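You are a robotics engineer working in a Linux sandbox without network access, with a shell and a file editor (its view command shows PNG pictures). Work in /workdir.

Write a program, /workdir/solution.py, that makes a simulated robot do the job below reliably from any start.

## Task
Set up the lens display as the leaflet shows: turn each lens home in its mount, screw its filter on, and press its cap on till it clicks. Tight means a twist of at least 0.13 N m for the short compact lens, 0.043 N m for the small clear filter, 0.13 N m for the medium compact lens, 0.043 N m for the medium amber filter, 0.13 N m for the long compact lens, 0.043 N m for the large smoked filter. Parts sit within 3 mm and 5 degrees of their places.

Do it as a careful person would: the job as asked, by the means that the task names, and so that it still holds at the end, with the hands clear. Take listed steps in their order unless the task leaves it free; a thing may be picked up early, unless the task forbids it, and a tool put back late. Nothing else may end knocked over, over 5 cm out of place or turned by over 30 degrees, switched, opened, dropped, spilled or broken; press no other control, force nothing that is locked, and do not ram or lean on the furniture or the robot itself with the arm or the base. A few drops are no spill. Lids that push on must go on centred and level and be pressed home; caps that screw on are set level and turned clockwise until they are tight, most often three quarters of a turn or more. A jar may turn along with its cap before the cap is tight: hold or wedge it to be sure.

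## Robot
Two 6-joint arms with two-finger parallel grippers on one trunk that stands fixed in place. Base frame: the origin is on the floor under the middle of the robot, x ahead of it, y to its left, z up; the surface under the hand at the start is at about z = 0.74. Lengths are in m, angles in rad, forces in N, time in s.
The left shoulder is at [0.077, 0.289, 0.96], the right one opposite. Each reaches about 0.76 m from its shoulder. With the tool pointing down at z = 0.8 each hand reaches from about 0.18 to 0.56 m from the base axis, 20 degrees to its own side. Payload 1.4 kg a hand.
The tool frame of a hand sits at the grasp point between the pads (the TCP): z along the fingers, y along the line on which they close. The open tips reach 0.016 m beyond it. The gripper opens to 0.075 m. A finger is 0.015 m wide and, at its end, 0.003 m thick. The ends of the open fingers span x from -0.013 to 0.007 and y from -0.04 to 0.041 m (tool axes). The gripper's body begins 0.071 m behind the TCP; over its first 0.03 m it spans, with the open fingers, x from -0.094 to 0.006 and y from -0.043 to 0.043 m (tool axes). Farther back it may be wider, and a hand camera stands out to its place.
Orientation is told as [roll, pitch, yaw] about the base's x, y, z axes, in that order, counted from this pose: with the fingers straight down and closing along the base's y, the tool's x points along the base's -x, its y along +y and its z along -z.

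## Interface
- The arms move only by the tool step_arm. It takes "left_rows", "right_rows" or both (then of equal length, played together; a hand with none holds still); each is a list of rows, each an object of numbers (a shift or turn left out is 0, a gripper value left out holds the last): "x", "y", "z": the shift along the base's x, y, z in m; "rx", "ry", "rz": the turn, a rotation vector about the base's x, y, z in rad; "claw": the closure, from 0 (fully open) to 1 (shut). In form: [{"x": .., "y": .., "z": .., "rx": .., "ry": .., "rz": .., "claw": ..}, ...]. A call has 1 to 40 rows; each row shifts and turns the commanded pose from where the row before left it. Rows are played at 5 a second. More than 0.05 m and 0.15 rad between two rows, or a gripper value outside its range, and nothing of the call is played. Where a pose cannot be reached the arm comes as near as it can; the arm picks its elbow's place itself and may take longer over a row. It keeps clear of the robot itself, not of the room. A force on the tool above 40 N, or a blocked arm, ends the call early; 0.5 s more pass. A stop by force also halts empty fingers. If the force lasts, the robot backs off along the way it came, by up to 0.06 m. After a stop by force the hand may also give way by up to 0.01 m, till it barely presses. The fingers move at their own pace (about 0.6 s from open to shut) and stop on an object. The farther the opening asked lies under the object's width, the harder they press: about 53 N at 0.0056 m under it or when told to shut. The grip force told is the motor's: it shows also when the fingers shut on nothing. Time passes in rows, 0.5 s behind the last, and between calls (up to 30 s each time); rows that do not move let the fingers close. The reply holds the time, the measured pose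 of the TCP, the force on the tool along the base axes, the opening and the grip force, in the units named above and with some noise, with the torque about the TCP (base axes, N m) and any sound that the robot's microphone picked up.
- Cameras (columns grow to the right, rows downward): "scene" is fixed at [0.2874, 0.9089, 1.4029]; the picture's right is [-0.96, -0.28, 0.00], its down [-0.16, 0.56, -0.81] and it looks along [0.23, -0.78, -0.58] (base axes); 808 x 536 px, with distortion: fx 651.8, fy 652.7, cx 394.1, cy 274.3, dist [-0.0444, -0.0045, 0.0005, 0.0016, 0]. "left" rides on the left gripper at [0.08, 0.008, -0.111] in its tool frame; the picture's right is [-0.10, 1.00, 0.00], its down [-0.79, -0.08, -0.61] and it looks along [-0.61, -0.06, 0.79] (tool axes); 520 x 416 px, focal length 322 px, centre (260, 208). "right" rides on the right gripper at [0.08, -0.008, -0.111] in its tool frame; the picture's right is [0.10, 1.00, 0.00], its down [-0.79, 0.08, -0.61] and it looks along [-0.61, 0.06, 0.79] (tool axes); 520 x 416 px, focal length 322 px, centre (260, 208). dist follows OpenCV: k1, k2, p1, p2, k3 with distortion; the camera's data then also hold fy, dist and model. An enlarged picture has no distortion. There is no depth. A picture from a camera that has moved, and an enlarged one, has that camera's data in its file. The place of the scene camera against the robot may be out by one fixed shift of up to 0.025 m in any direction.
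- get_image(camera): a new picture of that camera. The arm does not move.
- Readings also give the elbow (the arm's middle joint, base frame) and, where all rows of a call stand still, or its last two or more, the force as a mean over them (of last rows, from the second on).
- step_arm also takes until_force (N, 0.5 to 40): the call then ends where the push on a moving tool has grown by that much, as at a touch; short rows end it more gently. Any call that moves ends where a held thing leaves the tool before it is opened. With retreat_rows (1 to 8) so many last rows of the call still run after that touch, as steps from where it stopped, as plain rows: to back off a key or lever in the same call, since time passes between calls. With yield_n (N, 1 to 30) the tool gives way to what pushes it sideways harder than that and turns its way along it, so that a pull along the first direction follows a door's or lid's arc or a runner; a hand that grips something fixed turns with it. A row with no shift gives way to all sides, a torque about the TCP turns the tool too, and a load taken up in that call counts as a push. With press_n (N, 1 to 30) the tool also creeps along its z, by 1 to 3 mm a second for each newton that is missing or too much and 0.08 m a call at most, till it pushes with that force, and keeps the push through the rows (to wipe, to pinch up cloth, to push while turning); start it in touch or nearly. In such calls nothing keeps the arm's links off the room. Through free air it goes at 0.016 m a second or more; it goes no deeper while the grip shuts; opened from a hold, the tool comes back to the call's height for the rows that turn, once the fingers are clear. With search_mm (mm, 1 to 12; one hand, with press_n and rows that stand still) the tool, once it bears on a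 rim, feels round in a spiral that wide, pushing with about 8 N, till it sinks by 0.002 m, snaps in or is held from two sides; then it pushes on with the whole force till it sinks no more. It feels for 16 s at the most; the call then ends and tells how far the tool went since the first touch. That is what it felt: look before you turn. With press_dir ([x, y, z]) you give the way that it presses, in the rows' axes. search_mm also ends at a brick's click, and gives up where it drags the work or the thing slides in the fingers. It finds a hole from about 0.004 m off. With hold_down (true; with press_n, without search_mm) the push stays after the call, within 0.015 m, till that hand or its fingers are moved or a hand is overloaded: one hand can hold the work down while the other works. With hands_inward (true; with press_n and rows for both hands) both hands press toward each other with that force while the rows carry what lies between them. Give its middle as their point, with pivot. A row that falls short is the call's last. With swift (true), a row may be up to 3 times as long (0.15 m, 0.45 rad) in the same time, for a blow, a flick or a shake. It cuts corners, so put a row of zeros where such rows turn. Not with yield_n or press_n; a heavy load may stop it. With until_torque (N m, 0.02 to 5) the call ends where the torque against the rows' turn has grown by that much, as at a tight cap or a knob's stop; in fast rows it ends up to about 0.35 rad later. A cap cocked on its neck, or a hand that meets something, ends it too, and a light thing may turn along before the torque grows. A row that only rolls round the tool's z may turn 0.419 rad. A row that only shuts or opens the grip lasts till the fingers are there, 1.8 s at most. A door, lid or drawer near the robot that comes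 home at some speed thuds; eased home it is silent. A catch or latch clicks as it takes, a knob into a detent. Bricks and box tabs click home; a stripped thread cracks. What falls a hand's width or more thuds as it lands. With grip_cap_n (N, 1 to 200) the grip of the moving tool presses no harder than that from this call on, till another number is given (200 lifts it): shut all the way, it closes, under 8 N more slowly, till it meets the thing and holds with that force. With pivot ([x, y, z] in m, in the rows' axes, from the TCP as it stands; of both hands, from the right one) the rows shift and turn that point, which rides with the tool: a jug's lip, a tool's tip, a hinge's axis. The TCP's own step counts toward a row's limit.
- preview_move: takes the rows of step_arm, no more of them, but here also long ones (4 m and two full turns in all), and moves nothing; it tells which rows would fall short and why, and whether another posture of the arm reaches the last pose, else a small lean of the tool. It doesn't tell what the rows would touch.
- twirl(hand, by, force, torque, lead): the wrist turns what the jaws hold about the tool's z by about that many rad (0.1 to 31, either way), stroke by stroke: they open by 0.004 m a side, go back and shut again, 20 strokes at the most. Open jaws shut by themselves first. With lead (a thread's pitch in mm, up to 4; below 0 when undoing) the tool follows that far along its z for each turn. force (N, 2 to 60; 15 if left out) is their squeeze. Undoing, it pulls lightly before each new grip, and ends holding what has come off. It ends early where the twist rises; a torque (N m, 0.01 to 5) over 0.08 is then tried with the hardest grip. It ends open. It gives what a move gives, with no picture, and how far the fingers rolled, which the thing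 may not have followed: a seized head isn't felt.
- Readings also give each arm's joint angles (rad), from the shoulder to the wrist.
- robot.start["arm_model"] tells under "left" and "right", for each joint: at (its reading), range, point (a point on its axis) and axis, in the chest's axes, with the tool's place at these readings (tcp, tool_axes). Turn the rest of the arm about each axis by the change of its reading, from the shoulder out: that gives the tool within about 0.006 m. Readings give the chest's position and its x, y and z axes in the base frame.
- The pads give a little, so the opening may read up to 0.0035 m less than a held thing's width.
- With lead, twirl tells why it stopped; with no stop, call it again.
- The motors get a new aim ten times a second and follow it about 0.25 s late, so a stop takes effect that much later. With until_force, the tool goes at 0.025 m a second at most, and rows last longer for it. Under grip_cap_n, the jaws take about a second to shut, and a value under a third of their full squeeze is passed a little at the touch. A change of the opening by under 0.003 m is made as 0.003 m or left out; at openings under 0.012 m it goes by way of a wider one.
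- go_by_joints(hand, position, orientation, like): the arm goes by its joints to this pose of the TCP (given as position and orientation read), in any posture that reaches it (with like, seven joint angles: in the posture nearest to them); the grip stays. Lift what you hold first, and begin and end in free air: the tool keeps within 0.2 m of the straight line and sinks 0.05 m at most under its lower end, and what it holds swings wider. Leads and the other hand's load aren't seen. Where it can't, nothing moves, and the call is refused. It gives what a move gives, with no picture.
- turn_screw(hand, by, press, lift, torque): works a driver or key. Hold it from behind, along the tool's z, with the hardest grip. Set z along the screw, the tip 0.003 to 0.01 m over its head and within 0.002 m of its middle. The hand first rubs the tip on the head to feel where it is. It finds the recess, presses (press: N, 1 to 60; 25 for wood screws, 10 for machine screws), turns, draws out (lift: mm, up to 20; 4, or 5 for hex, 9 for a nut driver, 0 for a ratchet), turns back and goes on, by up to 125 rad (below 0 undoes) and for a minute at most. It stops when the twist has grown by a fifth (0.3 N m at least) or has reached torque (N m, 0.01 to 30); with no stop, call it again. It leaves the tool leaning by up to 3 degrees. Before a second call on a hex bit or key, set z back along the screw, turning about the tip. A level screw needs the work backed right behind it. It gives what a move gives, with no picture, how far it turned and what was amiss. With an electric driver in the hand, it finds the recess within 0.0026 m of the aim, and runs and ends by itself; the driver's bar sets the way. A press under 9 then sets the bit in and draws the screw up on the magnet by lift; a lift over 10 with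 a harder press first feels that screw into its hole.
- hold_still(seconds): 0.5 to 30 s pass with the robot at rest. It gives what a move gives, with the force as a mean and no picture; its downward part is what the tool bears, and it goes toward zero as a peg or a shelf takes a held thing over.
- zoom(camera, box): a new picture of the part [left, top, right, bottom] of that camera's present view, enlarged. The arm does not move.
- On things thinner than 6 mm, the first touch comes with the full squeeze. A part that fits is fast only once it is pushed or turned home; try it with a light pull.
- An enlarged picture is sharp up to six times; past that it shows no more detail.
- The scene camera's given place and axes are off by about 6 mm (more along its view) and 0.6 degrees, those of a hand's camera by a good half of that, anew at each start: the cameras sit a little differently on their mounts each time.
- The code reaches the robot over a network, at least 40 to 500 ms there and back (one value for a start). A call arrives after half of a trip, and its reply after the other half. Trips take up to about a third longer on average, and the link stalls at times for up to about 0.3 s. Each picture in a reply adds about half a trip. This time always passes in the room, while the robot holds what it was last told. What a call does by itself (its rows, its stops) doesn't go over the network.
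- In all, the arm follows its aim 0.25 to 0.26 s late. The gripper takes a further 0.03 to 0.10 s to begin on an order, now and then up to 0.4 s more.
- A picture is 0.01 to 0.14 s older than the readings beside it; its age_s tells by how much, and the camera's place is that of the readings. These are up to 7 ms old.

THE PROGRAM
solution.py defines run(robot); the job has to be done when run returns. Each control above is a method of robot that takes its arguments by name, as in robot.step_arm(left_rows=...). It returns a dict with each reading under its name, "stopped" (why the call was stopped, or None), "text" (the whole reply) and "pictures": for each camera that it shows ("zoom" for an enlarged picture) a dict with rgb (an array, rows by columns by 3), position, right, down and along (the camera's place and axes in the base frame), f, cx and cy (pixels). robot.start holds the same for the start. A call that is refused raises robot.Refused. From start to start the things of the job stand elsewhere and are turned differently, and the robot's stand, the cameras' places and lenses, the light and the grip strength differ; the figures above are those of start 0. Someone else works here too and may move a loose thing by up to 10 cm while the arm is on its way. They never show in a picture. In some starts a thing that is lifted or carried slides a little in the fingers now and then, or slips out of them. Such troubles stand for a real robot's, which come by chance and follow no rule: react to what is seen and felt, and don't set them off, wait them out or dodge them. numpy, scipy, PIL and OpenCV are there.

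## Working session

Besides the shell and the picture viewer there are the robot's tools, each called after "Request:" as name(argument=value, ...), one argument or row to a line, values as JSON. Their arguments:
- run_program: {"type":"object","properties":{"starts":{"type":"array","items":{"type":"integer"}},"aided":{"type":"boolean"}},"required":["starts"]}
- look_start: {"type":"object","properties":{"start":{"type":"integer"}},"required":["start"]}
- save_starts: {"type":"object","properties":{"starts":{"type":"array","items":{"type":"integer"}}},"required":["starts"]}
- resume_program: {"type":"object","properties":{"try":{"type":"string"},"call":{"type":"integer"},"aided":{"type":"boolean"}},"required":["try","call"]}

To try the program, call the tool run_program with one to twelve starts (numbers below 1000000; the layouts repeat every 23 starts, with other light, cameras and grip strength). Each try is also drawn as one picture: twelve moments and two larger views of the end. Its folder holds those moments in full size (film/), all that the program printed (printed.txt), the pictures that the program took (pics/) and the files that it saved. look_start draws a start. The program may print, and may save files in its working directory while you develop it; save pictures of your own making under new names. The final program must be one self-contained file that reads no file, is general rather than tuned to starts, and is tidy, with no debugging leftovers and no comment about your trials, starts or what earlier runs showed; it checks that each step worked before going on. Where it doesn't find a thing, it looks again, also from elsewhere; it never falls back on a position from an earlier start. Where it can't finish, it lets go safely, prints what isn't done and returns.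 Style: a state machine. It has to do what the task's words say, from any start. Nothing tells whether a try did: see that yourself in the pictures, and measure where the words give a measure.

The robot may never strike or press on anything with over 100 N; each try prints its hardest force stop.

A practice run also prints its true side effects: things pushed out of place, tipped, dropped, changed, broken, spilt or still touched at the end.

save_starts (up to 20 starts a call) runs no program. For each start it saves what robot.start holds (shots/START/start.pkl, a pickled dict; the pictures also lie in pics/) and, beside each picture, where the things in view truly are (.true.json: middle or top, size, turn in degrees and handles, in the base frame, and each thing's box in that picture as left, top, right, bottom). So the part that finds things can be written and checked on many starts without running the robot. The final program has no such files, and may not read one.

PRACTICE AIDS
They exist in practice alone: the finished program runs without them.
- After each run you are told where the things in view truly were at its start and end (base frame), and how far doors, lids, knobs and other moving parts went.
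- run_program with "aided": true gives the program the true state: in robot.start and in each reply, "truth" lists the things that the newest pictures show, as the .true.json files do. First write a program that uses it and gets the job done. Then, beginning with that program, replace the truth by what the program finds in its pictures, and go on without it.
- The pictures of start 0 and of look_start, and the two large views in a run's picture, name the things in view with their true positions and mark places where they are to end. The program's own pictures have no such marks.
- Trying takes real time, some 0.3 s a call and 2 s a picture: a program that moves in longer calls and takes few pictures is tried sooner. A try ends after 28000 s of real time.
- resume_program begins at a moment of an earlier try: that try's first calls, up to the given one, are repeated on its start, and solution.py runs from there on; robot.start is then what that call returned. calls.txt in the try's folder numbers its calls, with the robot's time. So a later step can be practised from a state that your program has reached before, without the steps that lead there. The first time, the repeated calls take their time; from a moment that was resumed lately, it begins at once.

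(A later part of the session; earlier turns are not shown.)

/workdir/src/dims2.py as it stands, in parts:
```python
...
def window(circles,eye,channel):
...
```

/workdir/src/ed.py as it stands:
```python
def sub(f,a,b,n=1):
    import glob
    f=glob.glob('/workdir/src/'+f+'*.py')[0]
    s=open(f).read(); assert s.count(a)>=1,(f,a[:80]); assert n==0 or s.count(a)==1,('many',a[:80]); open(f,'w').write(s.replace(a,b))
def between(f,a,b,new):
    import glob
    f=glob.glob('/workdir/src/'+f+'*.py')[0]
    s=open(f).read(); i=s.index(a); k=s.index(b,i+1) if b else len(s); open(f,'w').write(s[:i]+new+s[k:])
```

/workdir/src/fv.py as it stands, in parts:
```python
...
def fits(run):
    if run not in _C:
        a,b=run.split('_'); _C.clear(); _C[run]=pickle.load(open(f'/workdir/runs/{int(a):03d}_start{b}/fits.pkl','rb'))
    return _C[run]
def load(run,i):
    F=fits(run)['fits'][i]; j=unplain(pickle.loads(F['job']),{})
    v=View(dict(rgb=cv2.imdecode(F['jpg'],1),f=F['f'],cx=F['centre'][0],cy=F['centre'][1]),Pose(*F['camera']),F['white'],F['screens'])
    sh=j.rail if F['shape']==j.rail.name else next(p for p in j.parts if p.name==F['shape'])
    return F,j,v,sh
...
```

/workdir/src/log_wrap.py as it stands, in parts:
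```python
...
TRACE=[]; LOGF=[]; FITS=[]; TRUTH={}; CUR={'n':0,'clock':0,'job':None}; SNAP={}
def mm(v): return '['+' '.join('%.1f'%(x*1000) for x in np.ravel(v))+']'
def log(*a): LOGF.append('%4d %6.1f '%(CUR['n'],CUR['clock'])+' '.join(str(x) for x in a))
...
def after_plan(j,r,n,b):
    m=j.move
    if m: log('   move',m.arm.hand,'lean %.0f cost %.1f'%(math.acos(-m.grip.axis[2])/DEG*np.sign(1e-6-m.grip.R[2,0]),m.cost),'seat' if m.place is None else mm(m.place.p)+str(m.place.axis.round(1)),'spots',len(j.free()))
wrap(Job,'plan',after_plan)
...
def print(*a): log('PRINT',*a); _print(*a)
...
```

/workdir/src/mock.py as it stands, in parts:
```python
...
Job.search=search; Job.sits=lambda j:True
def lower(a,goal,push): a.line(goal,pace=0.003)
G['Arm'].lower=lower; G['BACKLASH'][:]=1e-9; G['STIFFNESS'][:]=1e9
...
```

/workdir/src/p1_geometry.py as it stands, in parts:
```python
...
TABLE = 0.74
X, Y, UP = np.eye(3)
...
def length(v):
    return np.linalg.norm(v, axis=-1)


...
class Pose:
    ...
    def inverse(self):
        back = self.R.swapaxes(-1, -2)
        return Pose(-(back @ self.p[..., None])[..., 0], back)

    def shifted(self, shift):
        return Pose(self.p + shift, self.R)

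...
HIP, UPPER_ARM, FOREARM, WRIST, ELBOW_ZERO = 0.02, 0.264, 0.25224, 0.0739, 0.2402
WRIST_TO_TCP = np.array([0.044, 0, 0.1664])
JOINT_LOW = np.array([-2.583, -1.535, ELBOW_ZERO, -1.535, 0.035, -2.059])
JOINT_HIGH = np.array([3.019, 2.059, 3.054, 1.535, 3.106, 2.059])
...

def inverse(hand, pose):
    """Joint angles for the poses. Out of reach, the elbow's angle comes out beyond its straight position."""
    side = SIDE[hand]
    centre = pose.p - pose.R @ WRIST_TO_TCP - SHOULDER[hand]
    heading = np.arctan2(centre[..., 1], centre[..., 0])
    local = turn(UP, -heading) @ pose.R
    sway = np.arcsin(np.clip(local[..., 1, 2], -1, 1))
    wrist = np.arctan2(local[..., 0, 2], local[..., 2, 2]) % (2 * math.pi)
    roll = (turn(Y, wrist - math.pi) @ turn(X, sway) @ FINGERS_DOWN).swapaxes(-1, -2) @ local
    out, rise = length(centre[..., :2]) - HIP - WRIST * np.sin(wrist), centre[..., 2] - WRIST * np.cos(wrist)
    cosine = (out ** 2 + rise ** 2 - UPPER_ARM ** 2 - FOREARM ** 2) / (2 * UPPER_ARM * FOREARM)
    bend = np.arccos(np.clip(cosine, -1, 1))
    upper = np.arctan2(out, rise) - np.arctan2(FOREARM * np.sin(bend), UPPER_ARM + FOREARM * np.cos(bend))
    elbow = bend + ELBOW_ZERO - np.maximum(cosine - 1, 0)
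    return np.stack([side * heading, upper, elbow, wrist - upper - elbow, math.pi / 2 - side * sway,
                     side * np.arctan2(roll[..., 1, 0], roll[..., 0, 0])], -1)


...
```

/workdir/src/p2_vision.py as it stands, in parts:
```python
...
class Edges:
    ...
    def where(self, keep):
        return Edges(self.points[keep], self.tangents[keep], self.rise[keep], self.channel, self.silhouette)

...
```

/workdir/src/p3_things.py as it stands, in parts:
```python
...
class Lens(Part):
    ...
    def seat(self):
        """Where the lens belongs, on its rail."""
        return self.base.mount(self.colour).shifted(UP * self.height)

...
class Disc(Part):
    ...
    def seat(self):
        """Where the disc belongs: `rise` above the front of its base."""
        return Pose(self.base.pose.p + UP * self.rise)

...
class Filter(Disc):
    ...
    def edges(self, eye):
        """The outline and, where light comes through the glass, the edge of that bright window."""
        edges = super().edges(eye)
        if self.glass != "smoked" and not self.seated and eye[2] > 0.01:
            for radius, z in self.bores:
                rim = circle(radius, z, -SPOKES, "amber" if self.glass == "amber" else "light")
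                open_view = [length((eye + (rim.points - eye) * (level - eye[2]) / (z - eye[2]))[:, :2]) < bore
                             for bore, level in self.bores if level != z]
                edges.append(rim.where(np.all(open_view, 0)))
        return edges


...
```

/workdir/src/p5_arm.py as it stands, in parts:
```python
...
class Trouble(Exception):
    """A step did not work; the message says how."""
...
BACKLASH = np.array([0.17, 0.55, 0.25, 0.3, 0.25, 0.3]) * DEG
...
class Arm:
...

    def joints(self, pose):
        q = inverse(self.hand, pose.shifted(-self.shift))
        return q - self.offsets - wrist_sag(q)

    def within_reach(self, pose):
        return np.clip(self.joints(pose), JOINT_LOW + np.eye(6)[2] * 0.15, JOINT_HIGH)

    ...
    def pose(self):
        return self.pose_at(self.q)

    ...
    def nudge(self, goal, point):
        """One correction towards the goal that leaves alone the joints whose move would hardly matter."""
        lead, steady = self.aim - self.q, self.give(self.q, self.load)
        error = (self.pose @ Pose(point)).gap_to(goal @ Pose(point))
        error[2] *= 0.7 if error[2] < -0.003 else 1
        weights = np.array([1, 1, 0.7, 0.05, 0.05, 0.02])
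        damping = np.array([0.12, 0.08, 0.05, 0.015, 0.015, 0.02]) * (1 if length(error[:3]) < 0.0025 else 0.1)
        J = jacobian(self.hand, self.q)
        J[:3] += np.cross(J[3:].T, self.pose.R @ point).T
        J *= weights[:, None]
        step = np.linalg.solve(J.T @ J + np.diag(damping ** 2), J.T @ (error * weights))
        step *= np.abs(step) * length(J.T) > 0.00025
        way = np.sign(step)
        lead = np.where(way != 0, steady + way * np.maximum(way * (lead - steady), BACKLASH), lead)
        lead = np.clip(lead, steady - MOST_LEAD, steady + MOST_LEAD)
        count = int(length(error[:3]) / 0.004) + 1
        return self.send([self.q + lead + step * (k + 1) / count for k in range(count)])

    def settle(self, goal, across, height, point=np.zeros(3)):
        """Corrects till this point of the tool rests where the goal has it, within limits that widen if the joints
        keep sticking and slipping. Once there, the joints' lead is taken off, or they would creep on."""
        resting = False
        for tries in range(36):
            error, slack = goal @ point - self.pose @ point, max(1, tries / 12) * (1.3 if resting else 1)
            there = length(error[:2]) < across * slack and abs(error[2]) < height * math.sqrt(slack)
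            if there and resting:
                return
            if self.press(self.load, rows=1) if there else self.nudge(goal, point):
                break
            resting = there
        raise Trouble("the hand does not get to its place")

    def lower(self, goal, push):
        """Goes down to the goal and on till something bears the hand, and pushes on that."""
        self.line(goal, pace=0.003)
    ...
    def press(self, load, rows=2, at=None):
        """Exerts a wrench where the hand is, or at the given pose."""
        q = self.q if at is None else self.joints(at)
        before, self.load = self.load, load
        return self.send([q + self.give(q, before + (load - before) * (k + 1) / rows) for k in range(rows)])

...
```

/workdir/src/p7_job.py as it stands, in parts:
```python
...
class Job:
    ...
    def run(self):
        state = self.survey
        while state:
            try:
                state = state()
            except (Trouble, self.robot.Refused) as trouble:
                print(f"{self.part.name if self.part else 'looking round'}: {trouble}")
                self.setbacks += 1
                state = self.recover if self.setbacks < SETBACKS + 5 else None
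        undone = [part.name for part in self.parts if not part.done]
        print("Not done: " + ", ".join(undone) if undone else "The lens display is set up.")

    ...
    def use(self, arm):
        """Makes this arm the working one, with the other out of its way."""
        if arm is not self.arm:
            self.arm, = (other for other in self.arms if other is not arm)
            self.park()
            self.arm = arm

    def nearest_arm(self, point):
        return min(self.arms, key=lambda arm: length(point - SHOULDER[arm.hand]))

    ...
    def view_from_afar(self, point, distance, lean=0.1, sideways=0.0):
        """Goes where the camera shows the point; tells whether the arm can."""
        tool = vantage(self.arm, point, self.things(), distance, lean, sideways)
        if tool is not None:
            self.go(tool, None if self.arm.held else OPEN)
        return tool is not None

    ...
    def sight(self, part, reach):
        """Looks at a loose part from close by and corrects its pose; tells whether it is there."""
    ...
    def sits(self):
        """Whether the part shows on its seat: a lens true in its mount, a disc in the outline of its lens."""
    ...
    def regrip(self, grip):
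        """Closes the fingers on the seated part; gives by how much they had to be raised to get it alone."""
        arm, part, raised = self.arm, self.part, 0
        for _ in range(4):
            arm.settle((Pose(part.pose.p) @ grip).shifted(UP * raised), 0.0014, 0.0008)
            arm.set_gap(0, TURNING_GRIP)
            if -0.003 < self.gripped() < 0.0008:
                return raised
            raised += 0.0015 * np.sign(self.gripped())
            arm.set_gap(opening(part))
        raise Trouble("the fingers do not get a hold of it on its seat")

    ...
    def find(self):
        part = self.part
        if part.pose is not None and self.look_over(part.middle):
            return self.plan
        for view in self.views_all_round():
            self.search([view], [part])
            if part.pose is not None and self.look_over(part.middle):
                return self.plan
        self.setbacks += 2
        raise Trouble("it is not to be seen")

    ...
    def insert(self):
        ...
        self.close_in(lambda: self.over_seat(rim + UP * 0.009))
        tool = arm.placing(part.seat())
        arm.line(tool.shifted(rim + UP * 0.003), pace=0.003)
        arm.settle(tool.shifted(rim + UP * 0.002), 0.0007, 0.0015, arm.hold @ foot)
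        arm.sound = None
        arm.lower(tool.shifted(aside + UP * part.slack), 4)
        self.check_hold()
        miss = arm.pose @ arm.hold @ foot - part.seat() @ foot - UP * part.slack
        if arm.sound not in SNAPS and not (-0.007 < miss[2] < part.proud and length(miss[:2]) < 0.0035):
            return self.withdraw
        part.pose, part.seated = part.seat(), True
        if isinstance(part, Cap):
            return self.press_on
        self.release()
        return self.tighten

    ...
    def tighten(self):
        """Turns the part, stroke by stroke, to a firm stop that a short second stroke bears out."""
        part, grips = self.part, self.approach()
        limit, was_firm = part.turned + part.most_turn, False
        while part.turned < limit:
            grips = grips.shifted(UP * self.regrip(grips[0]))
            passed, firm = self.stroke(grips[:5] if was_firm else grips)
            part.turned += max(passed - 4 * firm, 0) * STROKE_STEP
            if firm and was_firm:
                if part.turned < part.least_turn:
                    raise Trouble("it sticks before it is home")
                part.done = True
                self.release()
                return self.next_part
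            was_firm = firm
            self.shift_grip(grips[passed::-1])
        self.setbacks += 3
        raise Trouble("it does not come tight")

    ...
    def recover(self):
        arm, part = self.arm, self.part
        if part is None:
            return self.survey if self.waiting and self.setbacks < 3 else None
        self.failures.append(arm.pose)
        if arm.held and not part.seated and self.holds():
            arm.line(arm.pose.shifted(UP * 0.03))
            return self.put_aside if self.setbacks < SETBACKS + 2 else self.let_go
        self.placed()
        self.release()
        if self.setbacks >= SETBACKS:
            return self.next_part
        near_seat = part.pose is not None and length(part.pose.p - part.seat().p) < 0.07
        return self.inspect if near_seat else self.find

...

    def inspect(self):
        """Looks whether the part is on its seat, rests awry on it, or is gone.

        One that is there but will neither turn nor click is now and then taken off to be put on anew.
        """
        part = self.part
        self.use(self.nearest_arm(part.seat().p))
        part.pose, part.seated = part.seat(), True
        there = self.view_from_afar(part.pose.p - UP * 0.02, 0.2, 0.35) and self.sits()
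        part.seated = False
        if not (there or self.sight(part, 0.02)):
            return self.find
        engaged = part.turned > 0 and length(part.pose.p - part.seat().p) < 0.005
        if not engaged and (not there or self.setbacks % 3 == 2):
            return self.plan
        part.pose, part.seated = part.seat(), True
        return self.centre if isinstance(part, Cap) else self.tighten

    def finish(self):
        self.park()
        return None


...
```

View /workdir/runs/033_start15/film/05_442s.png

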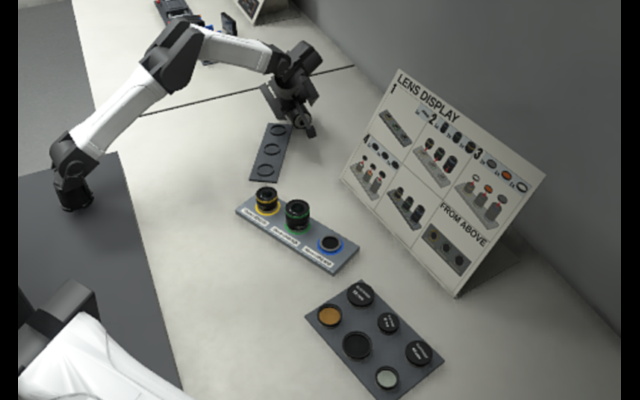

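```bash
cd /workdir/src; python - <<'E'
import pickle
D=pickle.load(open('/workdir/runs/033_start15/fits.pkl','rb'))
for i,f in enumerate(D['fits']):
    if 'truth' in f and 14<=i<=30:
        t=f['truth']; k=[n for n in t if 'holder' in n]
        print(i,f['n'],[(t[n]['centre'],t[n]['yaw']) for n in k])
print(list(t))
E
cat p4*.py
```

```text
14 196 [([0.535, 0.42, 0.747], -122.0)]
15 199 [([0.535, 0.42, 0.747], -122.0)]
17 233 [([0.535, 0.42, 0.747], -122.0)]
18 247 [([0.535, 0.42, 0.747], -122.0)]
19 260 [([0.535, 0.42, 0.747], -122.0)]
20 264 [([0.535, 0.42, 0.747], -122.0)]
21 272 [([0.535, 0.42, 0.747], -122.0)]
22 292 [([0.493, 0.413, 0.747], -109.0), ([0.535, 0.975, 0.75], -90.0)]
23 303 [([0.493, 0.413, 0.747], -109.0), ([0.535, 0.975, 0.75], -90.0)]
24 309 [([0.493, 0.413, 0.747], -109.0), ([0.535, 0.975, 0.75], -90.0)]
25 317 [([0.493, 0.413, 0.747], -109.0), ([0.535, 0.975, 0.75], -90.0)]
26 328 [([0.493, 0.413, 0.747], -109.0), ([0.535, 0.975, 0.75], -90.0)]
27 334 [([0.493, 0.413, 0.747], -109.0), ([0.535, 0.975, 0.75], -90.0)]
28 342 [([0.493, 0.413, 0.747], -109.0), ([0.535, 0.975, 0.75], -90.0)]
29 345 [([0.493, 0.413, 0.747], -109.0), ([0.535, 0.975, 0.75], -90.0)]
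30 348 [([0.493, 0.413, 0.747], -109.0), ([0.535, 0.975, 0.75], -90.0)]
['lens display rail', 'short compact lens', 'small clear filter', 'small pinch cap', 'medium compact lens', 'medium amber filter', 'medium pinch cap', 'long compact lens', 'large smoked filter', 'large pinch cap', 'lens holder', 'filter board', 'leaflet', 'orange filter slide', 'slotted holder', 'blue filter slide']


# ---------------------------------------------------------------------------------------------------------------
# Finding things whose place is not known
# ---------------------------------------------------------------------------------------------------------------

WORK_AREA = ((0.2, 0.88), (-0.7, 0.8))
COLOURS = ("yellow", "green", "blue")
LEVEL = (0.01, 0.01, 0.006, 0.02, 0.02, 0.1)
LOOSE = (0.015, 0.015, 0.008, 0.2, 0.2, 0.2)


def in_work_area(point):
    return all(low < value < high for value, (low, high) in zip(point, WORK_AREA))


def plan_view(view, z, step):
    """A level grid of points over the work area at this height, with their pixels and whether these show."""
    xs, ys = (np.arange(low, high, step) for low, high in WORK_AREA)
    points = np.stack(grid(xs, ys, [z]), 1).reshape(len(xs), len(ys), 3)
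    uv = view.project(points)
    return points, uv, view.shows(uv)


def peaks(score, floor, apart, count):
    """Indices of the highest local maxima of a map."""
    score = np.float32(score)
    where = np.argwhere((score >= cv2.dilate(score, np.ones((apart, apart), np.uint8))) & (score > floor))
    return sorted(map(tuple, where), key=lambda index: -score[index])[:count]


def find_rail(view, rail):
    """Looks for coloured rings at the mounts' spacing. Gives a fit and the order of the colours, or None."""
    step = 0.002
    points, uv, shown = plan_view(view, TABLE + rail.DECK + 0.002, step)
    radius = np.hypot(*np.mgrid[-21:22, -21:22]) * step
    on, off = (radius > 0.023) & (radius < 0.031), (radius < 0.016) | ((radius > 0.036) & (radius < 0.042))
    rings = {}
    for colour in COLOURS:
        score = cv2.filter2D(view.sample(view.tint(colour), uv) * shown, -1, on / on.sum() - 2 * off / off.sum())
        rings[colour] = [points[index] for index in peaks(score, 0.12, 21, 3)]
    best = None
    for first, second in itertools.combinations(COLOURS, 2):
        third, = set(COLOURS) - {first, second}
        for a, b in itertools.product(rings[first], rings[second]):
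            spaces = round(length(b - a) / rail.SPACING)
            if spaces not in (1, 2) or abs(length(b - a) - spaces * rail.SPACING) > 0.012:
                continue
            choices = ([((first, third, second), (a + b) / 2)] if spaces == 2 else
                       [((first, second, third), b), ((third, first, second), a)])
            for colours, middle in choices:
                trial = Rail()
                trial.colours = colours
                pose = Pose([*middle[:2], TABLE], turn(UP, math.atan2(*(b - a)[1::-1])))
                fit = fit_pose([view], trial, pose, (0.004, 0.003, 0.002, 0.001), LEVEL)
                counts = sorted(fit.count(colour) for colour in colours)
                if trial.matches(fit) and counts[0] > 8 and counts[1] > 20 and (best is None or fit.count() > best[0].count()):
                    best = fit, colours
    return best


def lens_attitudes():
    """Upright, leaning, lying and upside down."""
    return [UP, *(UP * 0.94 + spokes(6) * 0.34), *spokes(24), -UP]


def match_lens(view, lens, pixel, others):
    """The best fit of the lens with the visible arc of its coloured band about this pixel."""
    guesses, ray = [], unit(view.at_height(pixel, TABLE) - view.camera.p)
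    for axis in lens_attitudes():
        across = unit(axis * (ray @ axis) - ray)
        arc = across * 0.78 * lens.radius + axis * np.mean(lens.BAND)
        pose = pointing(view.at_height(pixel, lens.resting_height(axis) + arc[2]) - arc, axis)
        guesses.append(slide(view, lens, pose, 0.7 * lens.radius, others))
    fits = []
    for _, pose in sorted(guesses, key=lambda guess: -guess[0])[:4]:
        pose = Pose(view.at_height(view.project(pose.p), lens.resting_height(pose.axis)), pose.R)
        fits.append(fit_pose([view], lens, pose, (0.005, 0.003, 0.002, 0.001), LOOSE, others))
    return max(fits, key=lambda fit: fit.count() * fit.share() + fit.count(lens.colour))


def band_pixels(view, lens, rail, others):
    """The middles of the patches that have the colour of the lens's band, apart from the mounts."""
    mask = np.uint8(view.tint(lens.colour) > 0.4)
    _, _, stats, middles = cv2.connectedComponentsWithStats(mask)
    pixels = []
    for index in 1 + np.argsort(-stats[1:, cv2.CC_STAT_AREA])[:12]:
        pixel = middles[index] + 0.5
        place = view.at_height(pixel, TABLE + rail.DECK)
        area = stats[index, cv2.CC_STAT_AREA] / view.scale(place) ** 2
        on_mount = rail.pose is not None and length(place - rail.mount(lens.colour).p) < 0.034
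        covered = any(meets(view.camera.p, place[None], other.pose, other.cylinders, True)[0] for other in others)
        if in_work_area(view.at_height(pixel, TABLE + 0.04)) and 2e-5 < area < 2e-3 and not on_mount and not covered:
            pixels.append(pixel)
    return pixels[:4]


def face_of(view, disc, pose):
    """What the middle of a disc looks like: its brightness, its amber tint and how much lettering it has."""
    points = np.stack(grid(*[np.arange(-0.016, 0.0161, 0.0005)] * 2, [-0.001]), 1)
    uv = view.project(pose @ points[length(points) < 0.62 * disc.radius])
    uv = uv[view.shows(uv)]
    if len(uv) < 800:
        return None
    light = view.maps["light"]
    size = 2 * int(0.002 * view.scale(pose.p)) + 3
    marks = cv2.morphologyEx(light, cv2.MORPH_TOPHAT, np.ones((size, size), np.uint8))
    level = np.median(view.sample(light, uv))
    return level, view.sample(view.tint("amber"), uv).mean(), np.percentile(view.sample(marks, uv), 90) / (level + 0.05)


def looks_like(view, disc, pose):
    """Whether the face at this pose is that of this kind of disc; None if too little of it shows."""
    face = face_of(view, disc, pose)
    if face is None:
        return None
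    level, amber, lettering = face
    if isinstance(disc, Cap):
        return bool(amber < 0.3 < lettering)
    return bool({"amber": amber > 0.3, "clear": max(amber, lettering) < 0.3 and level > 0.24,
                 "smoked": max(amber, lettering) < 0.3 and level < 0.4}[disc.glass])


def dark_rings(view, radius, z, others):
    """Places where a dark ring of this radius may lie with its top at this height."""
    points, uv, shown = plan_view(view, z, 0.002)
    light = view.maps["light"]
    dark = np.float32((view.sample(light, uv) < 0.6) & shown)
    rim = np.abs(np.hypot(*np.mgrid[-15:16, -15:16]) * 0.002 - radius + 0.002) < 0.001
    likely = cv2.filter2D(dark, -1, rim / rim.sum()) > 0.6
    centres, out = points[likely][:, None], spokes(32)
    lower = UP * 0.0065 * (((view.camera.p - centres) * out).sum(2, keepdims=True) > 0)
    inner, outer = (view.project(centres + out * (radius + by) - lower) for by in (-0.0015, 0.0018))
    low, high = view.sample(light, inner), view.sample(light, outer)
    score = np.zeros(likely.shape)
    score[likely] = (np.clip((high - low) / (high + 0.05), -0.1, 0.3) * view.shows(outer)).mean(1)
    places = [points[index] for index in peaks(score, 0.09, 11, 14)]
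    return [place for place in places
            if not any(meets(view.camera.p, place[None], other.pose, other.cylinders, True)[0] for other in others)]


def find_discs(view, discs, others):
    """Fits for those of the discs that lie face up in the view; of two on one place, the better one."""
    found = []
    for disc in discs:
        for place in dark_rings(view, disc.radius, TABLE + 0.019, others):
            if looks_like(view, disc, Pose(place)):
                pose = slide(view, disc, Pose(place), 0.004, others)[1]
                fit = fit_pose([view], disc, pose, (0.002, 0.0015, 0.001), LEVEL, others)
                if disc.matches(fit) and looks_like(view, disc, fit.pose):
                    found.append((disc, fit))
    return [(disc, fit) for disc, fit in found
            if not any(length(rival.pose.p - fit.pose.p) < 0.03 and rival.share() > fit.share() for _, rival in found)]


class Clutter:
    """All of the table that the views do not show bare, taken to be as high as the boards that the parts come on.

    `spots` are places well inside the bare stretches, leaving out those of the neighbouring tables.
    """
    STEP, HEIGHT = 0.004, 0.016

    def __init__(self, views):
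        bare, marked = False, False
        for view in views:
            points, uv, shown = plan_view(view, TABLE, self.STEP)
            shown &= (view.sample(cv2.dilate(view.blind, np.ones((11, 11))), uv) < 0.5) & (view.scale(points) > 550)
            light = view.maps["light"]
            contrast = cv2.morphologyEx(light, cv2.MORPH_GRADIENT, np.ones((5, 5))) / (light + 0.1)
            bare |= shown & (view.sample(light, uv) > 0.6)
            marked |= shown & (view.sample(contrast, uv) > 0.25)
        stretches = cv2.connectedComponents(np.uint8(bare & ~marked), connectivity=4)[1]
        own = (stretches > 0) & np.isin(stretches, stretches[np.abs(points[..., 1]) < 0.4])
        self.corner = points[0, 0, :2]
        self.room = cv2.distanceTransform(np.pad(np.uint8(own), 1), cv2.DIST_L2, 5)[1:-1, 1:-1] * self.STEP
        points, room = points[::10, ::10].reshape(-1, 3), self.room[::10, ::10].ravel()
        self.spots = points[(room > 0.055) & (points[:, 0] < 0.6)]

    def distance(self, points):
        cell = np.clip(np.int32((points[..., :2] - self.corner) / self.STEP + 0.5), 0, np.array(self.room.shape) - 1)
        beside, over = self.room[cell[..., 0], cell[..., 1]], points[..., 2] - TABLE - self.HEIGHT
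        return np.hypot(beside, np.maximum(over, 0))

    @staticmethod
    def penalty(fingers, body):
        return 2 * np.maximum(1 - body / 0.02, 0)
```

```bash
cd /workdir/src; cat ed.py; python - <<'E'
from ed import *
sub('p1','''def inverse(hand, pose):
    """Joint angles for the poses. Out of reach, the elbow's angle comes out beyond its straight position."""
''','''def inverse(hand, pose, reach=math.inf):
    """Joint angles for the poses, drawn in on the level where upper arm and forearm would span more than `reach`.

    Out of reach, the elbow's angle comes out beyond its straight position.
    """
''')
sub('p1','''    cosine = (out ** 2''','''    out = np.minimum(out, np.sqrt(np.maximum(reach ** 2 - rise ** 2, 0)))
    cosine = (out ** 2''')
sub('p1','''WRIST_TO_TCP = np''','''FULL_REACH = (UPPER_ARM + FOREARM) * math.cos(0.08)
WRIST_TO_TCP = np''')
sub('p5','''    def joints(self, pose):
        q = inverse(self.hand, pose.shifted(-self.shift))
''','''    def joints(self, pose, reach=math.inf):
        q = inverse(self.hand, pose.shifted(-self.shift), reach)
''')
sub('p5','np.clip(self.joints(pose), JOINT_LOW + np.eye(6)[2] * 0.15, JOINT_HIGH)','np.clip(self.joints(pose, FULL_REACH), JOINT_LOW, JOINT_HIGH)')
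sub('p5','''        lead = np.where(way != 0, steady + way * np.maximum(way * (lead - steady), BACKLASH), lead)
''','''        lead += way * np.clip(BACKLASH - way * (lead - steady), 0, 2 * BACKLASH)
''')
between('p5','        resting = False\n','    def lower(','''        resting = False
        for tries in range(30):
            error, slack = goal @ point - self.pose @ point, max(1, tries / 10) * (1.3 if resting else 1)
            there = length(error[:2]) < across * slack and abs(error[2]) < height * math.sqrt(slack)
            if there and (resting or tries > 14):
                return
            if self.press(self.load, rows=1) if there else self.nudge(goal, point):
                raise Trouble("the hand was stopped short of its place")
            resting = there
        if length(goal @ point - self.pose @ point) > 0.005:
            raise Trouble("the hand does not get to its place")

''')
sub('p7','.shifted(UP * raised), 0.0014, 0.0008)','.shifted(UP * raised), 0.0018, 0.001)')
sub('p7','(-0.007 < miss[2]','(-0.0045 < miss[2]')
E
grep -n "acos" log_wrap.py | cut -c1-60; sed -i 's/math.acos(/acos_(/g' log_wrap.py; sed -i 's/^def mm(v)/def acos_(x): return math.acos(max(-1,min(1,x)))\ndef mm(v)/' log_wrap.py; grep -n "clear filter" ../runs/033_start12/log.txt | cut -c1-150 | sed -n 1,60p
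```

```text
def sub(f,a,b,n=1):
    import glob
    f=glob.glob('/workdir/src/'+f+'*.py')[0]
    s=open(f).read(); assert s.count(a)>=1,(f,a[:80]); assert n==0 or s.count(a)==1,('many',a[:80]); open(f,'w').write(s.replace(a,b))
def between(f,a,b,new):
    import glob
    f=glob.glob('/workdir/src/'+f+'*.py')[0]
    s=open(f).read(); i=s.index(a); k=s.index(b,i+1) if b else len(s); open(f,'w').write(s[:i]+new+s[k:])
76:    if m: log('   move',m.arm.hand,'lean %.0f cost %.1f'%
113:wrap(Job,'stroke',lambda j,r,n,b,grips:log('    stroke %
116:wrap(Job,'sight_held',lambda j,r,n,b:log('    bite',mm((
8:  80  115.7     clear filter [435.8 -291.7 750.4][-0.01 -0.    1.  ] true [437.0 -283.0 759.0] tilt 0 yaw -103.0
133: 386  577.1 == plan clear filter left [435.8 -291.7 750.4] true [437.0 -283.0 759.0] tilt 0 yaw -103.0
135: 386  577.1 == pick clear filter left [435.8 -291.7 750.4] true [437.0 -283.0 759.0] tilt 0 yaw -103.0
136: 392  589.9     match#31 clear filter  OK 0.86 126 d [1.2 4.4 6.7] tilt 0.4
138: 397  595.5     match#32 clear filter  OK 0.87 128 d [0.1 0.2 0.2] tilt 0.4
141: 406  607.6 == carry clear filter right [437.0 -287.0 757.3] true [433.0 -282.0 804.0] tilt 1 yaw -103.0
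142: 410  612.5     match#33 clear filter held OK 0.94 116 d [0.2 0.2 0.5] tilt 0.7
144: 410  612.5 == set_down clear filter right [279.9 -178.8 795.1] true [280.0 -175.0 797.0] tilt 1 yaw -83.0
146: 419  624.9 == plan clear filter right [281.6 -179.8 743.0] true [281.0 -175.0 745.0] tilt 0 yaw -83.0
148: 419  624.9 == pick clear filter right [281.6 -179.8 743.0] true [281.0 -175.0 745.0] tilt 0 yaw -83.0
149: 425  639.6     match#34 clear filter  OK 0.92 130 d [-4.3 -4.2 5.7] tilt 0.9
152: 432  648.1     match#35 clear filter  OK 0.91 128 d [-0.1 0.1 0.3] tilt 1.0
155: 441  659.9 == insert clear filter left [277.2 -184.0 749.0] true [279.0 -172.0 786.0] tilt 1 yaw -82.0
156: 445  666.2     match#36 clear filter held OK 0.97 114 d [-0.7 0.4 0.8] tilt 0.8
162: 462  686.6 == tighten clear filter left [596.8 67.5 802.1] true [595.0 71.0 802.0] tilt 0 yaw -33.0
179: 596  873.9 PRINT clear filter: the hand does not get to its place
180: 596  873.9 == recover clear filter left [597.4 68.5 802.4] true [595.0 71.0 802.0] tilt 0 yaw -33.0
181: 599  877.5 == inspect clear filter left [597.4 68.5 802.4] true [595.0 71.0 802.0] tilt 0 yaw -33.0
186: 607  886.5     match#44 clear filter  OK 0.49 45 d [-4.9 2.5 3.7] tilt 1.9
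187: 607  886.5 == plan clear filter left [594.8 68.4 803.7] true [595.0 71.0 802.0] tilt 0 yaw -33.0
189: 607  886.5 == pick clear filter left [594.8 68.4 803.7] true [595.0 71.0 802.0] tilt 0 yaw -33.0
190: 611  890.8     match#45 clear filter  FAIL 0.42 42 d [-20.9 13.7 14.3] tilt 2.4
191: 611  890.8 == find clear filter left [594.8 68.4 803.7] true [595.0 71.0 802.0] tilt 0 yaw -33.0
192: 615  895.1     search#46 clear filter nowhere true [595.0 71.0 802.0] tilt 0 yaw -33.0
194: 619  900.0     search#47 clear filter nowhere true [595.0 71.0 802.0] tilt 0 yaw -33.0
195: 623  907.0     search#48 clear filter [581.0 492.2 749.7][0.01 0.   1.  ] true [595.0 71.0 802.0] tilt 0 yaw -33.0
196: 627  913.1     search#49 clear filter nowhere true [595.0 71.0 802.0] tilt 0 yaw -33.0
197: 631  918.0     search#50 clear filter nowhere true [595.0 71.0 802.0] tilt 0 yaw -33.0
198: 635  925.0     search#51 clear filter nowhere true [595.0 71.0 802.0] tilt 0 yaw -33.0
199: 639  930.1     search#52 clear filter nowhere true [595.0 71.0 802.0] tilt 0 yaw -33.0
200: 643  935.7     search#53 clear filter nowhere true [595.0 71.0 802.0] tilt 0 yaw -33.0
201: 647  941.0     search#54 clear filter [569.0 489.2 753.6][-0.01 -0.01  1.  ] true [595.0 71.0 802.0] tilt 0 yaw -33.0
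202: 651  947.3     search#55 clear filter nowhere true [595.0 71.0 802.0] tilt 0 yaw -33.0
203: 655  952.8     search#56 clear filter nowhere true [595.0 71.0 802.0] tilt 0 yaw -33.0
204: 661  963.0     search#57 clear filter nowhere true [595.0 71.0 802.0] tilt 0 yaw -33.0
205: 665  968.1     search#58 clear filter nowhere true [595.0 71.0 802.0] tilt 0 yaw -33.0
206: 669  973.1     search#59 clear filter nowhere true [595.0 71.0 802.0] tilt 0 yaw -33.0
207: 673  978.7     search#60 clear filter nowhere true [595.0 71.0 802.0] tilt 0 yaw -33.0
208: 676  984.9     search#61 clear filter [548.0 504.6 755.8][-0.01  0.    1.  ] true [595.0 71.0 802.0] tilt 0 yaw -33.0
210: 682  993.7     search#62 clear filter nowhere true [595.0 71.0 802.0] tilt 0 yaw -33.0
211: 686  999.1     search#63 clear filter nowhere true [595.0 71.0 802.0] tilt 0 yaw -33.0
212: 686  999.1 PRINT clear filter: it is not to be seen
213: 686  999.1 == recover clear filter left nowhere true [595.0 71.0 802.0] tilt 0 yaw -33.0
214: 689 1004.1 == find clear filter left nowhere true [595.0 71.0 802.0] tilt 0 yaw -33.0
215: 693 1009.1     search#64 clear filter [580.4 490.8 750.5][0.01 0.   1.  ] true [595.0 71.0 802.0] tilt 0 yaw -33.0
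216: 697 1015.5     search#65 clear filter nowhere true [595.0 71.0 802.0] tilt 0 yaw -33.0
217: 701 1020.4     search#66 clear filter nowhere true [595.0 71.0 802.0] tilt 0 yaw -33.0
218: 705 1027.4     search#67 clear filter nowhere true [595.0 71.0 802.0] tilt 0 yaw -33.0
219: 709 1032.5     search#68 clear filter nowhere true [595.0 71.0 802.0] tilt 0 yaw -33.0
220: 713 1037.9     search#69 clear filter nowhere true [595.0 71.0 802.0] tilt 0 yaw -33.0
221: 717 1043.2     search#70 clear filter [569.9 489.3 753.3][-0.01 -0.01  1.  ] true [595.0 71.0 802.0] tilt 0 yaw -33.0
222: 721 1049.6     search#71 clear filter nowhere true [595.0 71.0 802.0] tilt 0 yaw -33.0
223: 725 1055.1     search#72 clear filter nowhere true [595.0 71.0 802.0] tilt 0 yaw -33.0
224: 731 1065.3     search#73 clear filter nowhere true [595.0 71.0 802.0] tilt 0 yaw -33.0
225: 735 1070.4     search#74 clear filter nowhere true [595.0 71.0 802.0] tilt 0 yaw -33.0
226: 739 1075.5     search#75 clear filter nowhere true [595.0 71.0 802.0] tilt 0 yaw -33.0
227: 743 1081.0     search#76 clear filter nowhere true [595.0 71.0 802.0] tilt 0 yaw -33.0
228: 746 1087.2     search#77 clear filter [548.3 506.4 756.0][-0.01  0.    1.  ] true [595.0 71.0 802.0] tilt 0 yaw -33.0
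229: 752 1096.0     search#78 clear filter nowhere true [595.0 71.0 802.0] tilt 0 yaw -33.0
230: 756 1101.6     search#79 clear filter nowhere true [595.0 71.0 802.0] tilt 0 yaw -33.0
```

```bash
cd /workdir/src; cat p2*.py
```

```text
# ---------------------------------------------------------------------------------------------------------------
# Pictures and edge models
# ---------------------------------------------------------------------------------------------------------------

SPOKES = spokes(72)


def camera_of(picture):
    u, _, v = np.linalg.svd(np.stack([picture["right"], picture["down"], picture["along"]], 1))
    return Pose(picture["position"], u @ v)


def white_of(rgb):
    """The colour of the bare table top, which fills the brighter part of a picture."""
    pixels = rgb[::4, ::4].reshape(-1, 3).astype(float)
    total = pixels.sum(1)
    low, high = np.percentile(total, [65, 92])
    return np.median(pixels[(total >= low) & (total <= high)], 0)


class View:
    """A picture with its camera. `screens` are convex point sets that hide what lies behind them."""

    def __init__(self, picture, camera, white, screens=()):
        self.rgb, self.camera, self.white, self.screens = picture["rgb"], camera, white, screens
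        self.f, self.centre = float(picture["f"]), np.array([picture["cx"], picture["cy"]], float)
        self.size = np.array(self.rgb.shape[1::-1])

    @cached_property
    def maps(self):
        r, g, b = cv2.split(cv2.GaussianBlur(self.rgb.astype(np.float32), (0, 0), 0.7) / np.float32(self.white))
        return {"light": (r + g + b) / 3,
                "yellow": np.minimum(r, g) - b - 0.5 * np.abs(r - g),
                "green": 1.5 * (g - np.maximum(r, b)),
                "blue": b - 0.5 * (r + g),
                "amber": 2 * np.minimum(r - g, g - b)}

    @cached_property
    def blind(self):
        mask = np.zeros(self.rgb.shape[:2], np.float32)
        for points in self.screens:
            cv2.fillConvexPoly(mask, cv2.convexHull(np.int32(self.project(points))), 1)
        return mask

    def tint(self, colour):
        """How strongly each pixel has the colour, from 0 to 1."""
        return np.clip((self.maps[colour] / (self.maps["light"] + 0.08) - 0.2) / 0.3, 0, 1) * (1 - self.blind)

    def project(self, points):
        d = (points - self.camera.p) @ self.camera.R
        return self.centre + self.f * d[..., :2] / np.maximum(d[..., 2:], 1e-3)

    def scale(self, point):
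        """Pixels to the metre at this point."""
        return self.f / length(point - self.camera.p)

    def at_height(self, uv, z):
        d = np.append((uv - self.centre) / self.f, 1) @ self.camera.R.T
        return self.camera.p + d * (z - self.camera.p[2]) / min(d[2], -1e-3)

    @staticmethod
    def sample(image, uv):
        flat = np.float32(uv - 0.5).reshape(-1, 2)
        rows = np.concatenate([flat, np.zeros((1024 - len(flat) % 1024, 2), np.float32)]).reshape(-1, 1024, 2)
        values = cv2.remap(image, rows, None, cv2.INTER_LINEAR, borderMode=cv2.BORDER_REPLICATE)
        return values.ravel()[:len(flat)].reshape(uv.shape[:-1])

    def shows(self, uv):
        return ((uv > 2) & (uv < self.size - 2)).all(-1) & (self.sample(self.blind, uv) < 0.5)


def meets(eye, points, pose, cylinders, beyond=False):
    """Which sight lines from the eye to the points, or beyond, pass through (radius, low, high) cylinders."""
    o, d = pose.inverse() @ eye, (points - eye) @ pose.R
    level = np.maximum(d[:, 0] ** 2 + d[:, 1] ** 2, 1e-12)
    nearest = -(d[:, :2] @ o[:2]) / level
    miss = o[:2] @ o[:2] - nearest ** 2 * level
    climb = np.where(np.abs(d[:, 2]) < 1e-9, 1e-9, d[:, 2])
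    hit = np.zeros(len(points), bool)
    for radius, low, high in cylinders:
        half = np.sqrt(np.maximum(radius ** 2 - miss, 0) / level)
        first, second = (low - o[2]) / climb, (high - o[2]) / climb
        enter = np.maximum(nearest - half, np.minimum(first, second))
        leave = np.minimum(nearest + half, np.maximum(first, second))
        hit |= (enter < leave) & (leave > 0) & (beyond | (enter < 0.995))
    return hit


class Edges:
    """Edge points of a model with their tangents; `rise` points to the side where the named map is higher."""

    def __init__(self, points, tangents, rise, channel, silhouette=False):
        self.points, self.tangents, self.rise = np.broadcast_arrays(points, tangents, rise)
        self.channel, self.silhouette = channel, silhouette

    def where(self, keep):
        return Edges(self.points[keep], self.tangents[keep], self.rise[keep], self.channel, self.silhouette)

    def seen_in(self, view, pose, others):
        """The points that neither the hand nor other things cover, with their pixels and the normals there."""
        points = pose @ self.points
        uv = view.project(points)
        keep = view.shows(uv)
        for other in others:
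            wider = [(r + 0.0008, low - 0.0008, high + 0.0008) for r, low, high in other.cylinders]
            keep &= ~meets(view.camera.p, points, other.pose, wider, beyond=self.silhouette)
        along = unit(view.project(points + 1e-4 * self.tangents @ pose.R.T) - uv)
        normal = along[:, ::-1] * [-1, 1]
        normal *= np.where(((view.project(points + 1e-4 * self.rise @ pose.R.T) - uv) * normal).sum(1) < 0, -1, 1)[:, None]
        return self.points[keep], uv[keep], normal[keep]


def circle(radius, z, rise, channel, centre=np.zeros(3)):
    return Edges(centre + SPOKES * radius + UP * z, np.cross(UP, SPOKES), rise, channel)


def facing(eye, radius, z, centre=np.zeros(3)):
    """For each spoke, the cosine between it and the way to the eye."""
    return (unit(eye - centre - SPOKES * radius - UP * z) * SPOKES).sum(1)


def silhouette(cylinders, eye):
    """The outline of a dark stack of cylinders."""
    points, tangents, outward = [], [], []
    for radius, low, high in cylinders:
        for z, up in ((low, -1.0), (high, 1.0)):
            keep = (facing(eye, radius, z) > 0) != (up * (eye[2] - z) > 0)
            points.append(SPOKES[keep] * radius + UP * z)
            tangents.append(np.cross(UP, SPOKES[keep]))
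            outward.append(SPOKES[keep] + UP * up)
        if length(eye[:2]) > radius * 1.05:
            heights = np.arange(low + 0.001, high, 0.002)[:, None]
            for sign in (-1, 1):
                out = turn(UP, sign * math.acos(radius / length(eye[:2]))) @ unit(eye * [1, 1, 0])
                points.append(out * radius + heights * UP)
                tangents.append(0 * heights + UP)
                outward.append(0 * heights + out)
    points, tangents, outward = map(np.concatenate, (points, tangents, outward))
    side = unit(np.cross(tangents, points - eye))
    side *= np.sign((side * outward).sum(1))[:, None]
    free = ~meets(eye, points + side * 0.0002, Pose(), cylinders, beyond=True)
    return Edges(points, tangents, side, "light", silhouette=True).where(free)


def seek_edges(view, channel, uv, normal, span, scale):
    """Looks for a rising edge within `span` pixels of each point; gives where it is and how clear it is."""
    step = max(0.5, span / 20)
    t = np.arange(-math.ceil(span / step) - 3, math.ceil(span / step) + 4) * step
    beside = np.array([[-1], [0], [1]]) * np.clip(scale * 0.0004, 0.7, 2.0) * (normal[:, ::-1] * [1, -1])[:, None]
    lines = uv[:, None] + t[:, None] * normal[:, None]
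    value = view.sample(view.maps[channel], lines[:, :, None] + beside[:, None]).mean(2)
    slope = value[:, 4:] - value[:, :-4]
    contrast = slope / (view.sample(view.maps["light"], lines)[:, 2:-2] + 0.06)
    peak = (slope[:, 1:-1] >= slope[:, :-2]) & (slope[:, 1:-1] > slope[:, 2:]) & (contrast[:, 1:-1] > 0.07)
    strength = np.minimum(contrast, 0.5) * np.sqrt(np.clip(slope, 0, 0.25))
    score = peak * strength[:, 1:-1] * np.exp(-(t[3:-3] / span) ** 2)
    i, k = np.arange(len(uv)), score.argmax(1) + 1
    before, top, after = slope[i, k - 1], slope[i, k], slope[i, k + 1]
    offset = t[k + 2] + step * np.clip(0.5 * (before - after) / np.minimum(before - 2 * top + after, -1e-6), -1, 1)
    return uv + offset[:, None] * normal, (score.max(1) > 0) * np.clip(contrast[i, k] / 0.25, 0, 1.5)


class Fit:
    """A fitted pose; per map, how many edge points were looked for and how many were found in their places.

    `strength` counts the found points by how clear they are, so that an outline outweighs faint lines.
    """

    def __init__(self, pose):
        self.pose, self.sought, self.found = pose, {}, {}
        self.strength, self.information = 0, np.zeros((6, 6))

    def count(self, channel=None):
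        return self.found.get(channel, 0) if channel else sum(self.found.values())

    def share(self, channel=None):
        return self.count(channel) / max(self.sought.get(channel, 0) if channel else sum(self.sought.values()), 1)


def fit_pose(views, shape, pose, reaches, spread, others=(), prior=None):
    """Moves the shape till its edges lie on those of the views; `spread` is how far it may stray from the prior."""
    prior = pose if prior is None else prior
    stiffness = np.diag(1 / np.square(spread)) if np.ndim(spread) == 1 else np.linalg.inv(spread)
    fit = Fit(pose)
    for reach in reaches:
        hits = []
        for view in views:
            scale = view.scale(pose.p)
            for edges in shape.edges(pose.inverse() @ view.camera.p):
                points, uv, normal = edges.seen_in(view, pose, others)
                if len(points):
                    uv, clarity = seek_edges(view, edges.channel, uv, normal, max(reach * scale, 1.5), scale)
                    hits.append((view, edges.channel, points, uv, normal, clarity, scale))
        for _ in range(4):
            fit, pull = Fit(pose), np.zeros(6)
            turns = np.eye(3) - shape.is_round * np.outer(pose.axis, pose.axis)
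            for view, channel, points, uv, normal, clarity, scale in hits:
                points = pose @ points
                d = (points - view.camera.p) @ view.camera.R
                error = ((uv - view.project(points)) * normal).sum(1)
                push = np.column_stack([normal, -(normal * d[:, :2]).sum(1) / d[:, 2]]) * view.f / d[:, 2:]
                push = push @ view.camera.R.T
                J = np.column_stack([push, np.cross(points - pose.p, push) @ turns])
                weight = np.minimum(clarity, 1) / (0.64 + (0.0003 * scale) ** 2)
                weight /= (1 + (error / max(0.3 * reach * scale, 0.5)) ** 2) ** 2
                fit.information += (J * weight[:, None]).T @ J
                pull += J.T @ (weight * error)
                good = (clarity > 0) & (np.abs(error) < max(0.0004 * scale, 0.8))
                fit.strength += (clarity[good] ** 2).sum()
                fit.sought[channel] = fit.sought.get(channel, 0) + len(good)
                fit.found[channel] = fit.found.get(channel, 0) + int(good.sum())
            fit.pose = pose = pose.moved(np.linalg.solve(fit.information + stiffness, pull + stiffness @ pose.gap_to(prior)))
    return fit


def slide(view, shape, pose, reach, others=()):
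    """Shifts the shape across the picture by up to `reach` metres; gives the best match and its pose."""
    scale = view.scale(pose.p)
    step = max(1.0, scale * max(0.0008, reach / 16))
    offsets = np.arange(-round(reach * scale / step), round(reach * scale / step) + 1) * step
    shifts = np.stack(grid(offsets, offsets), 1)
    score, count = np.zeros(len(shifts)), 0
    for edges in shape.edges(pose.inverse() @ view.camera.p):
        _, uv, normal = edges.where(slice(None, None, 2)).seen_in(view, pose, others)
        high, low = (shifts[:, None] + uv + sign * step * normal for sign in (1, -1))
        rise = view.sample(view.maps[edges.channel], high) - view.sample(view.maps[edges.channel], low)
        level = view.sample(view.maps["light"], high) + 0.08
        score += (np.clip(rise / level, -0.15, 0.4) * (view.sample(view.blind, high) < 0.5)).sum(1)
        count += len(uv)
    best = score.argmax()
    depth = (pose.p - view.camera.p) @ view.camera.axis
    return score[best] / max(count, 20), pose.shifted(view.camera.R[:, :2] @ shifts[best] * depth / view.f)
```

```bash
cd /workdir/runs; grep -h "PRINT" 02[5-9]_*/log.txt 03*/log.txt 2>/dev/null | sed 's/.*PRINT //' | sed 's/^[a-z]* \(lens\|filter\|cap\): /\1: /' | sort | uniq -c | sort -rn | head -30; ls -d 02[5-9]_* 03* | wc -l; grep -l "sticks before" */log.txt; grep -l "not come tight" */log.txt
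```

```text
     36 cap: the way it sits in the hand, it can't be put there
     18 cap: it does not go into its seat
     16 The lens display is set up.
     12 cap: the way is beyond the right arm's reach
     11 lens: no arm can take it where it is
     10 lens: it is not to be seen on its seat
     10 Not done: short lens, medium lens, long lens, clear filter, amber filter, smoked filter, small cap, medium cap, large cap
      9 lens: the hand does not get to its place
      8 filter: a place is beyond the left arm's reach
      4 filter: the hand does not get to its place
      3 filter: it is not to be seen
      2 lens: the left arm was stopped on its way (stopped in row 12 (left hand): the held thing left the tool; the commanded pose is now the measured one)
      2 lens: its seat is not to be seen
      2 lens: it is not in the fingers
      2 cap: the hand does not get to its place
      2 cap: its seat is not to be seen
      2 Not done: clear filter, small cap
      1 lens: the way it sits in the hand, it can't be put there
      1 lens: its seat does not show from close by
      1 filter: the way it sits in the hand, it can't be put there
      1 filter: the fingers do not get a hold of it on its seat
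      1 filter: no arm can take it where it is
      1 filter: it is not to be seen on its seat
      1 cap: no arm can take it where it is
      1 cap: it is not to be seen on its seat
      1 Not done: small cap, medium cap, large cap
      1 Not done: short lens, clear filter, small cap
      1 Not done: medium lens, amber filter, medium cap, large cap
      1 Not done: medium cap, large cap
      1 Not done: medium cap
35
023_start0/log.txt
```

```bash
cd /workdir/src; python - <<'E'
from ed import *
between('p7','    def inspect(self):','    def finish(self):','''    def inspect(self):
        """Looks whether the part is on its seat, rests awry on it, or is gone.

        One that will not turn or click is now and then taken off to be put on anew, unless it has begun to engage.
        """
        part, anew = self.part, self.setbacks % 3 == 2
        self.use(self.nearest_arm(part.seat().p))
        part.pose, part.seated = part.seat(), True
        there = self.view_from_afar(part.pose.p - UP * 0.02, 0.2, 0.35) and self.sits()
        if (there or not anew) if part.turned else (there and not anew):
            return self.centre if isinstance(part, Cap) else self.tighten
        part.seated = False
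        return self.plan if not part.turned and (there or self.sight(part, 0.02)) else self.find

''')
sub('p7','''        near_seat = part.pose is not None and length(part.pose.p - part.seat().p) < 0.07
''','''        near_seat = self.tries > 0 if part.pose is None else length(part.pose.p - part.seat().p) < 0.07
''')
sub('p7','''        self.setbacks += 2
        raise Trouble("it is not to be seen")''','''        self.setbacks += 1
        raise Trouble("it is not to be seen")''')
sub('p7','''        self.setbacks += 3
        raise Trouble("it does not come tight")''','''        self.setbacks, part.turned = self.setbacks + 1, 0
        raise Trouble("it does not come tight")''')
sub('p3','''        """The outline and, where light comes through the glass, the edge of that bright window."""
        edges = super().edges(eye)
        if self.glass != "smoked" and not self.seated and eye[2] > 0.01:
''','''        """The outline and, where light from the table comes through the glass, the edge of that bright window."""
        edges = super().edges(eye)
        on_lens = self.pose is not None and self.pose.p[2] > TABLE + 0.04 and (self.seated or not self.lifted)
        if self.glass != "smoked" and not on_lens and eye[2] > 0.01:
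''')
E
sed -n 176,190p ../runs/033_start12/log.txt | cut -c1-170; cat fv.py | head -40
```

```text
 554  818.6     settle [-1.5 1.4 1.4] -> [-0.5 1.1 -0.2] rot 0.1 calls 21
 555  821.0     grip [40.7] 16.3 moved [1.5 -1.0 -0.1]
 557  826.7     stroke 90 of 90  lean 36 90:0.06 gap [40.7] true [595.0 71.0 802.0] tilt 0 yaw -33.0
 596  873.9 PRINT clear filter: the hand does not get to its place
 596  873.9 == recover clear filter left [597.4 68.5 802.4] true [595.0 71.0 802.0] tilt 0 yaw -33.0
 599  877.5 == inspect clear filter left [597.4 68.5 802.4] true [595.0 71.0 802.0] tilt 0 yaw -33.0
 603  882.9     match#41 short lens  OK 0.77 180 d [2.3 -2.5 -2.4] tilt 0.6
 605  884.7     match#42 short lens  OK 0.82 176 d [-2.0 0.8 2.2] tilt 0.4
 605  884.7     match#43 short lens  OK 0.79 183 d [-0.2 0.1 0.2] tilt 0.7
 605  884.7     sits False
 607  886.5     match#44 clear filter  OK 0.49 45 d [-4.9 2.5 3.7] tilt 1.9
 607  886.5 == plan clear filter left [594.8 68.4 803.7] true [595.0 71.0 802.0] tilt 0 yaw -33.0
 607  886.5    move left lean 30 cost 1.0 seat spots 58
 607  886.5 == pick clear filter left [594.8 68.4 803.7] true [595.0 71.0 802.0] tilt 0 yaw -33.0
 611  890.8     match#45 clear filter  FAIL 0.42 42 d [-20.9 13.7 14.3] tilt 2.4
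"""fv.py RUN idx,idx,... [cols] : draws logged fits"""
from dv import *
import zlib
def unplain(o,memo):
    if id(o) in memo: return memo[id(o)]
    if isinstance(o,dict) and '__cls' in o:
        x=object.__new__(globals()[o['__cls']]); memo[id(o)]=x
        for k,v in o.items():
            if k!='__cls': setattr(x,k,unplain(v,memo))
        return x
    if isinstance(o,list): return [unplain(x,memo) for x in o]
    if isinstance(o,tuple): return tuple(unplain(x,memo) for x in o)
    return o
_C={}
def fits(run):
    if run not in _C:
        a,b=run.split('_'); _C.clear(); _C[run]=pickle.load(open(f'/workdir/runs/{int(a):03d}_start{b}/fits.pkl','rb'))
    return _C[run]
def load(run,i):
    F=fits(run)['fits'][i]; j=unplain(pickle.loads(F['job']),{})
    v=View(dict(rgb=cv2.imdecode(F['jpg'],1),f=F['f'],cx=F['centre'][0],cy=F['centre'][1]),Pose(*F['camera']),F['white'],F['screens'])
    sh=j.rail if F['shape']==j.rail.name else next(p for p in j.parts if p.name==F['shape'])
    return F,j,v,sh
def state(run,n,st): return unplain(pickle.loads(fits(run)['snap'][n,st]),{})
if __name__=='__main__':
    ims=[];lab=[]; raw='raw' in sys.argv
    for a in sys.argv[1:]:
        if ':' not in a: continue
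        run,idx=a.split(':')
        for i in idx.split(','):
            F,j,v,sh=load(run,int(i)); oth=[p for p in j.parts if p.pose is not None and not (isinstance(sh,Lens) and p in sh.riders())]
            im=draw(v,[] if F['fit'] is None or raw else [(sh,Pose(*F['fit']))],others=oth,blind=not raw)
            ims.append(cv2.resize(im,(520,416))); lab.append(f"{run}#{i} {F['shape']} {F['ok']}")
    mont(ims,'../v/a.png',min(3,len(ims)),1.0,lab)
```

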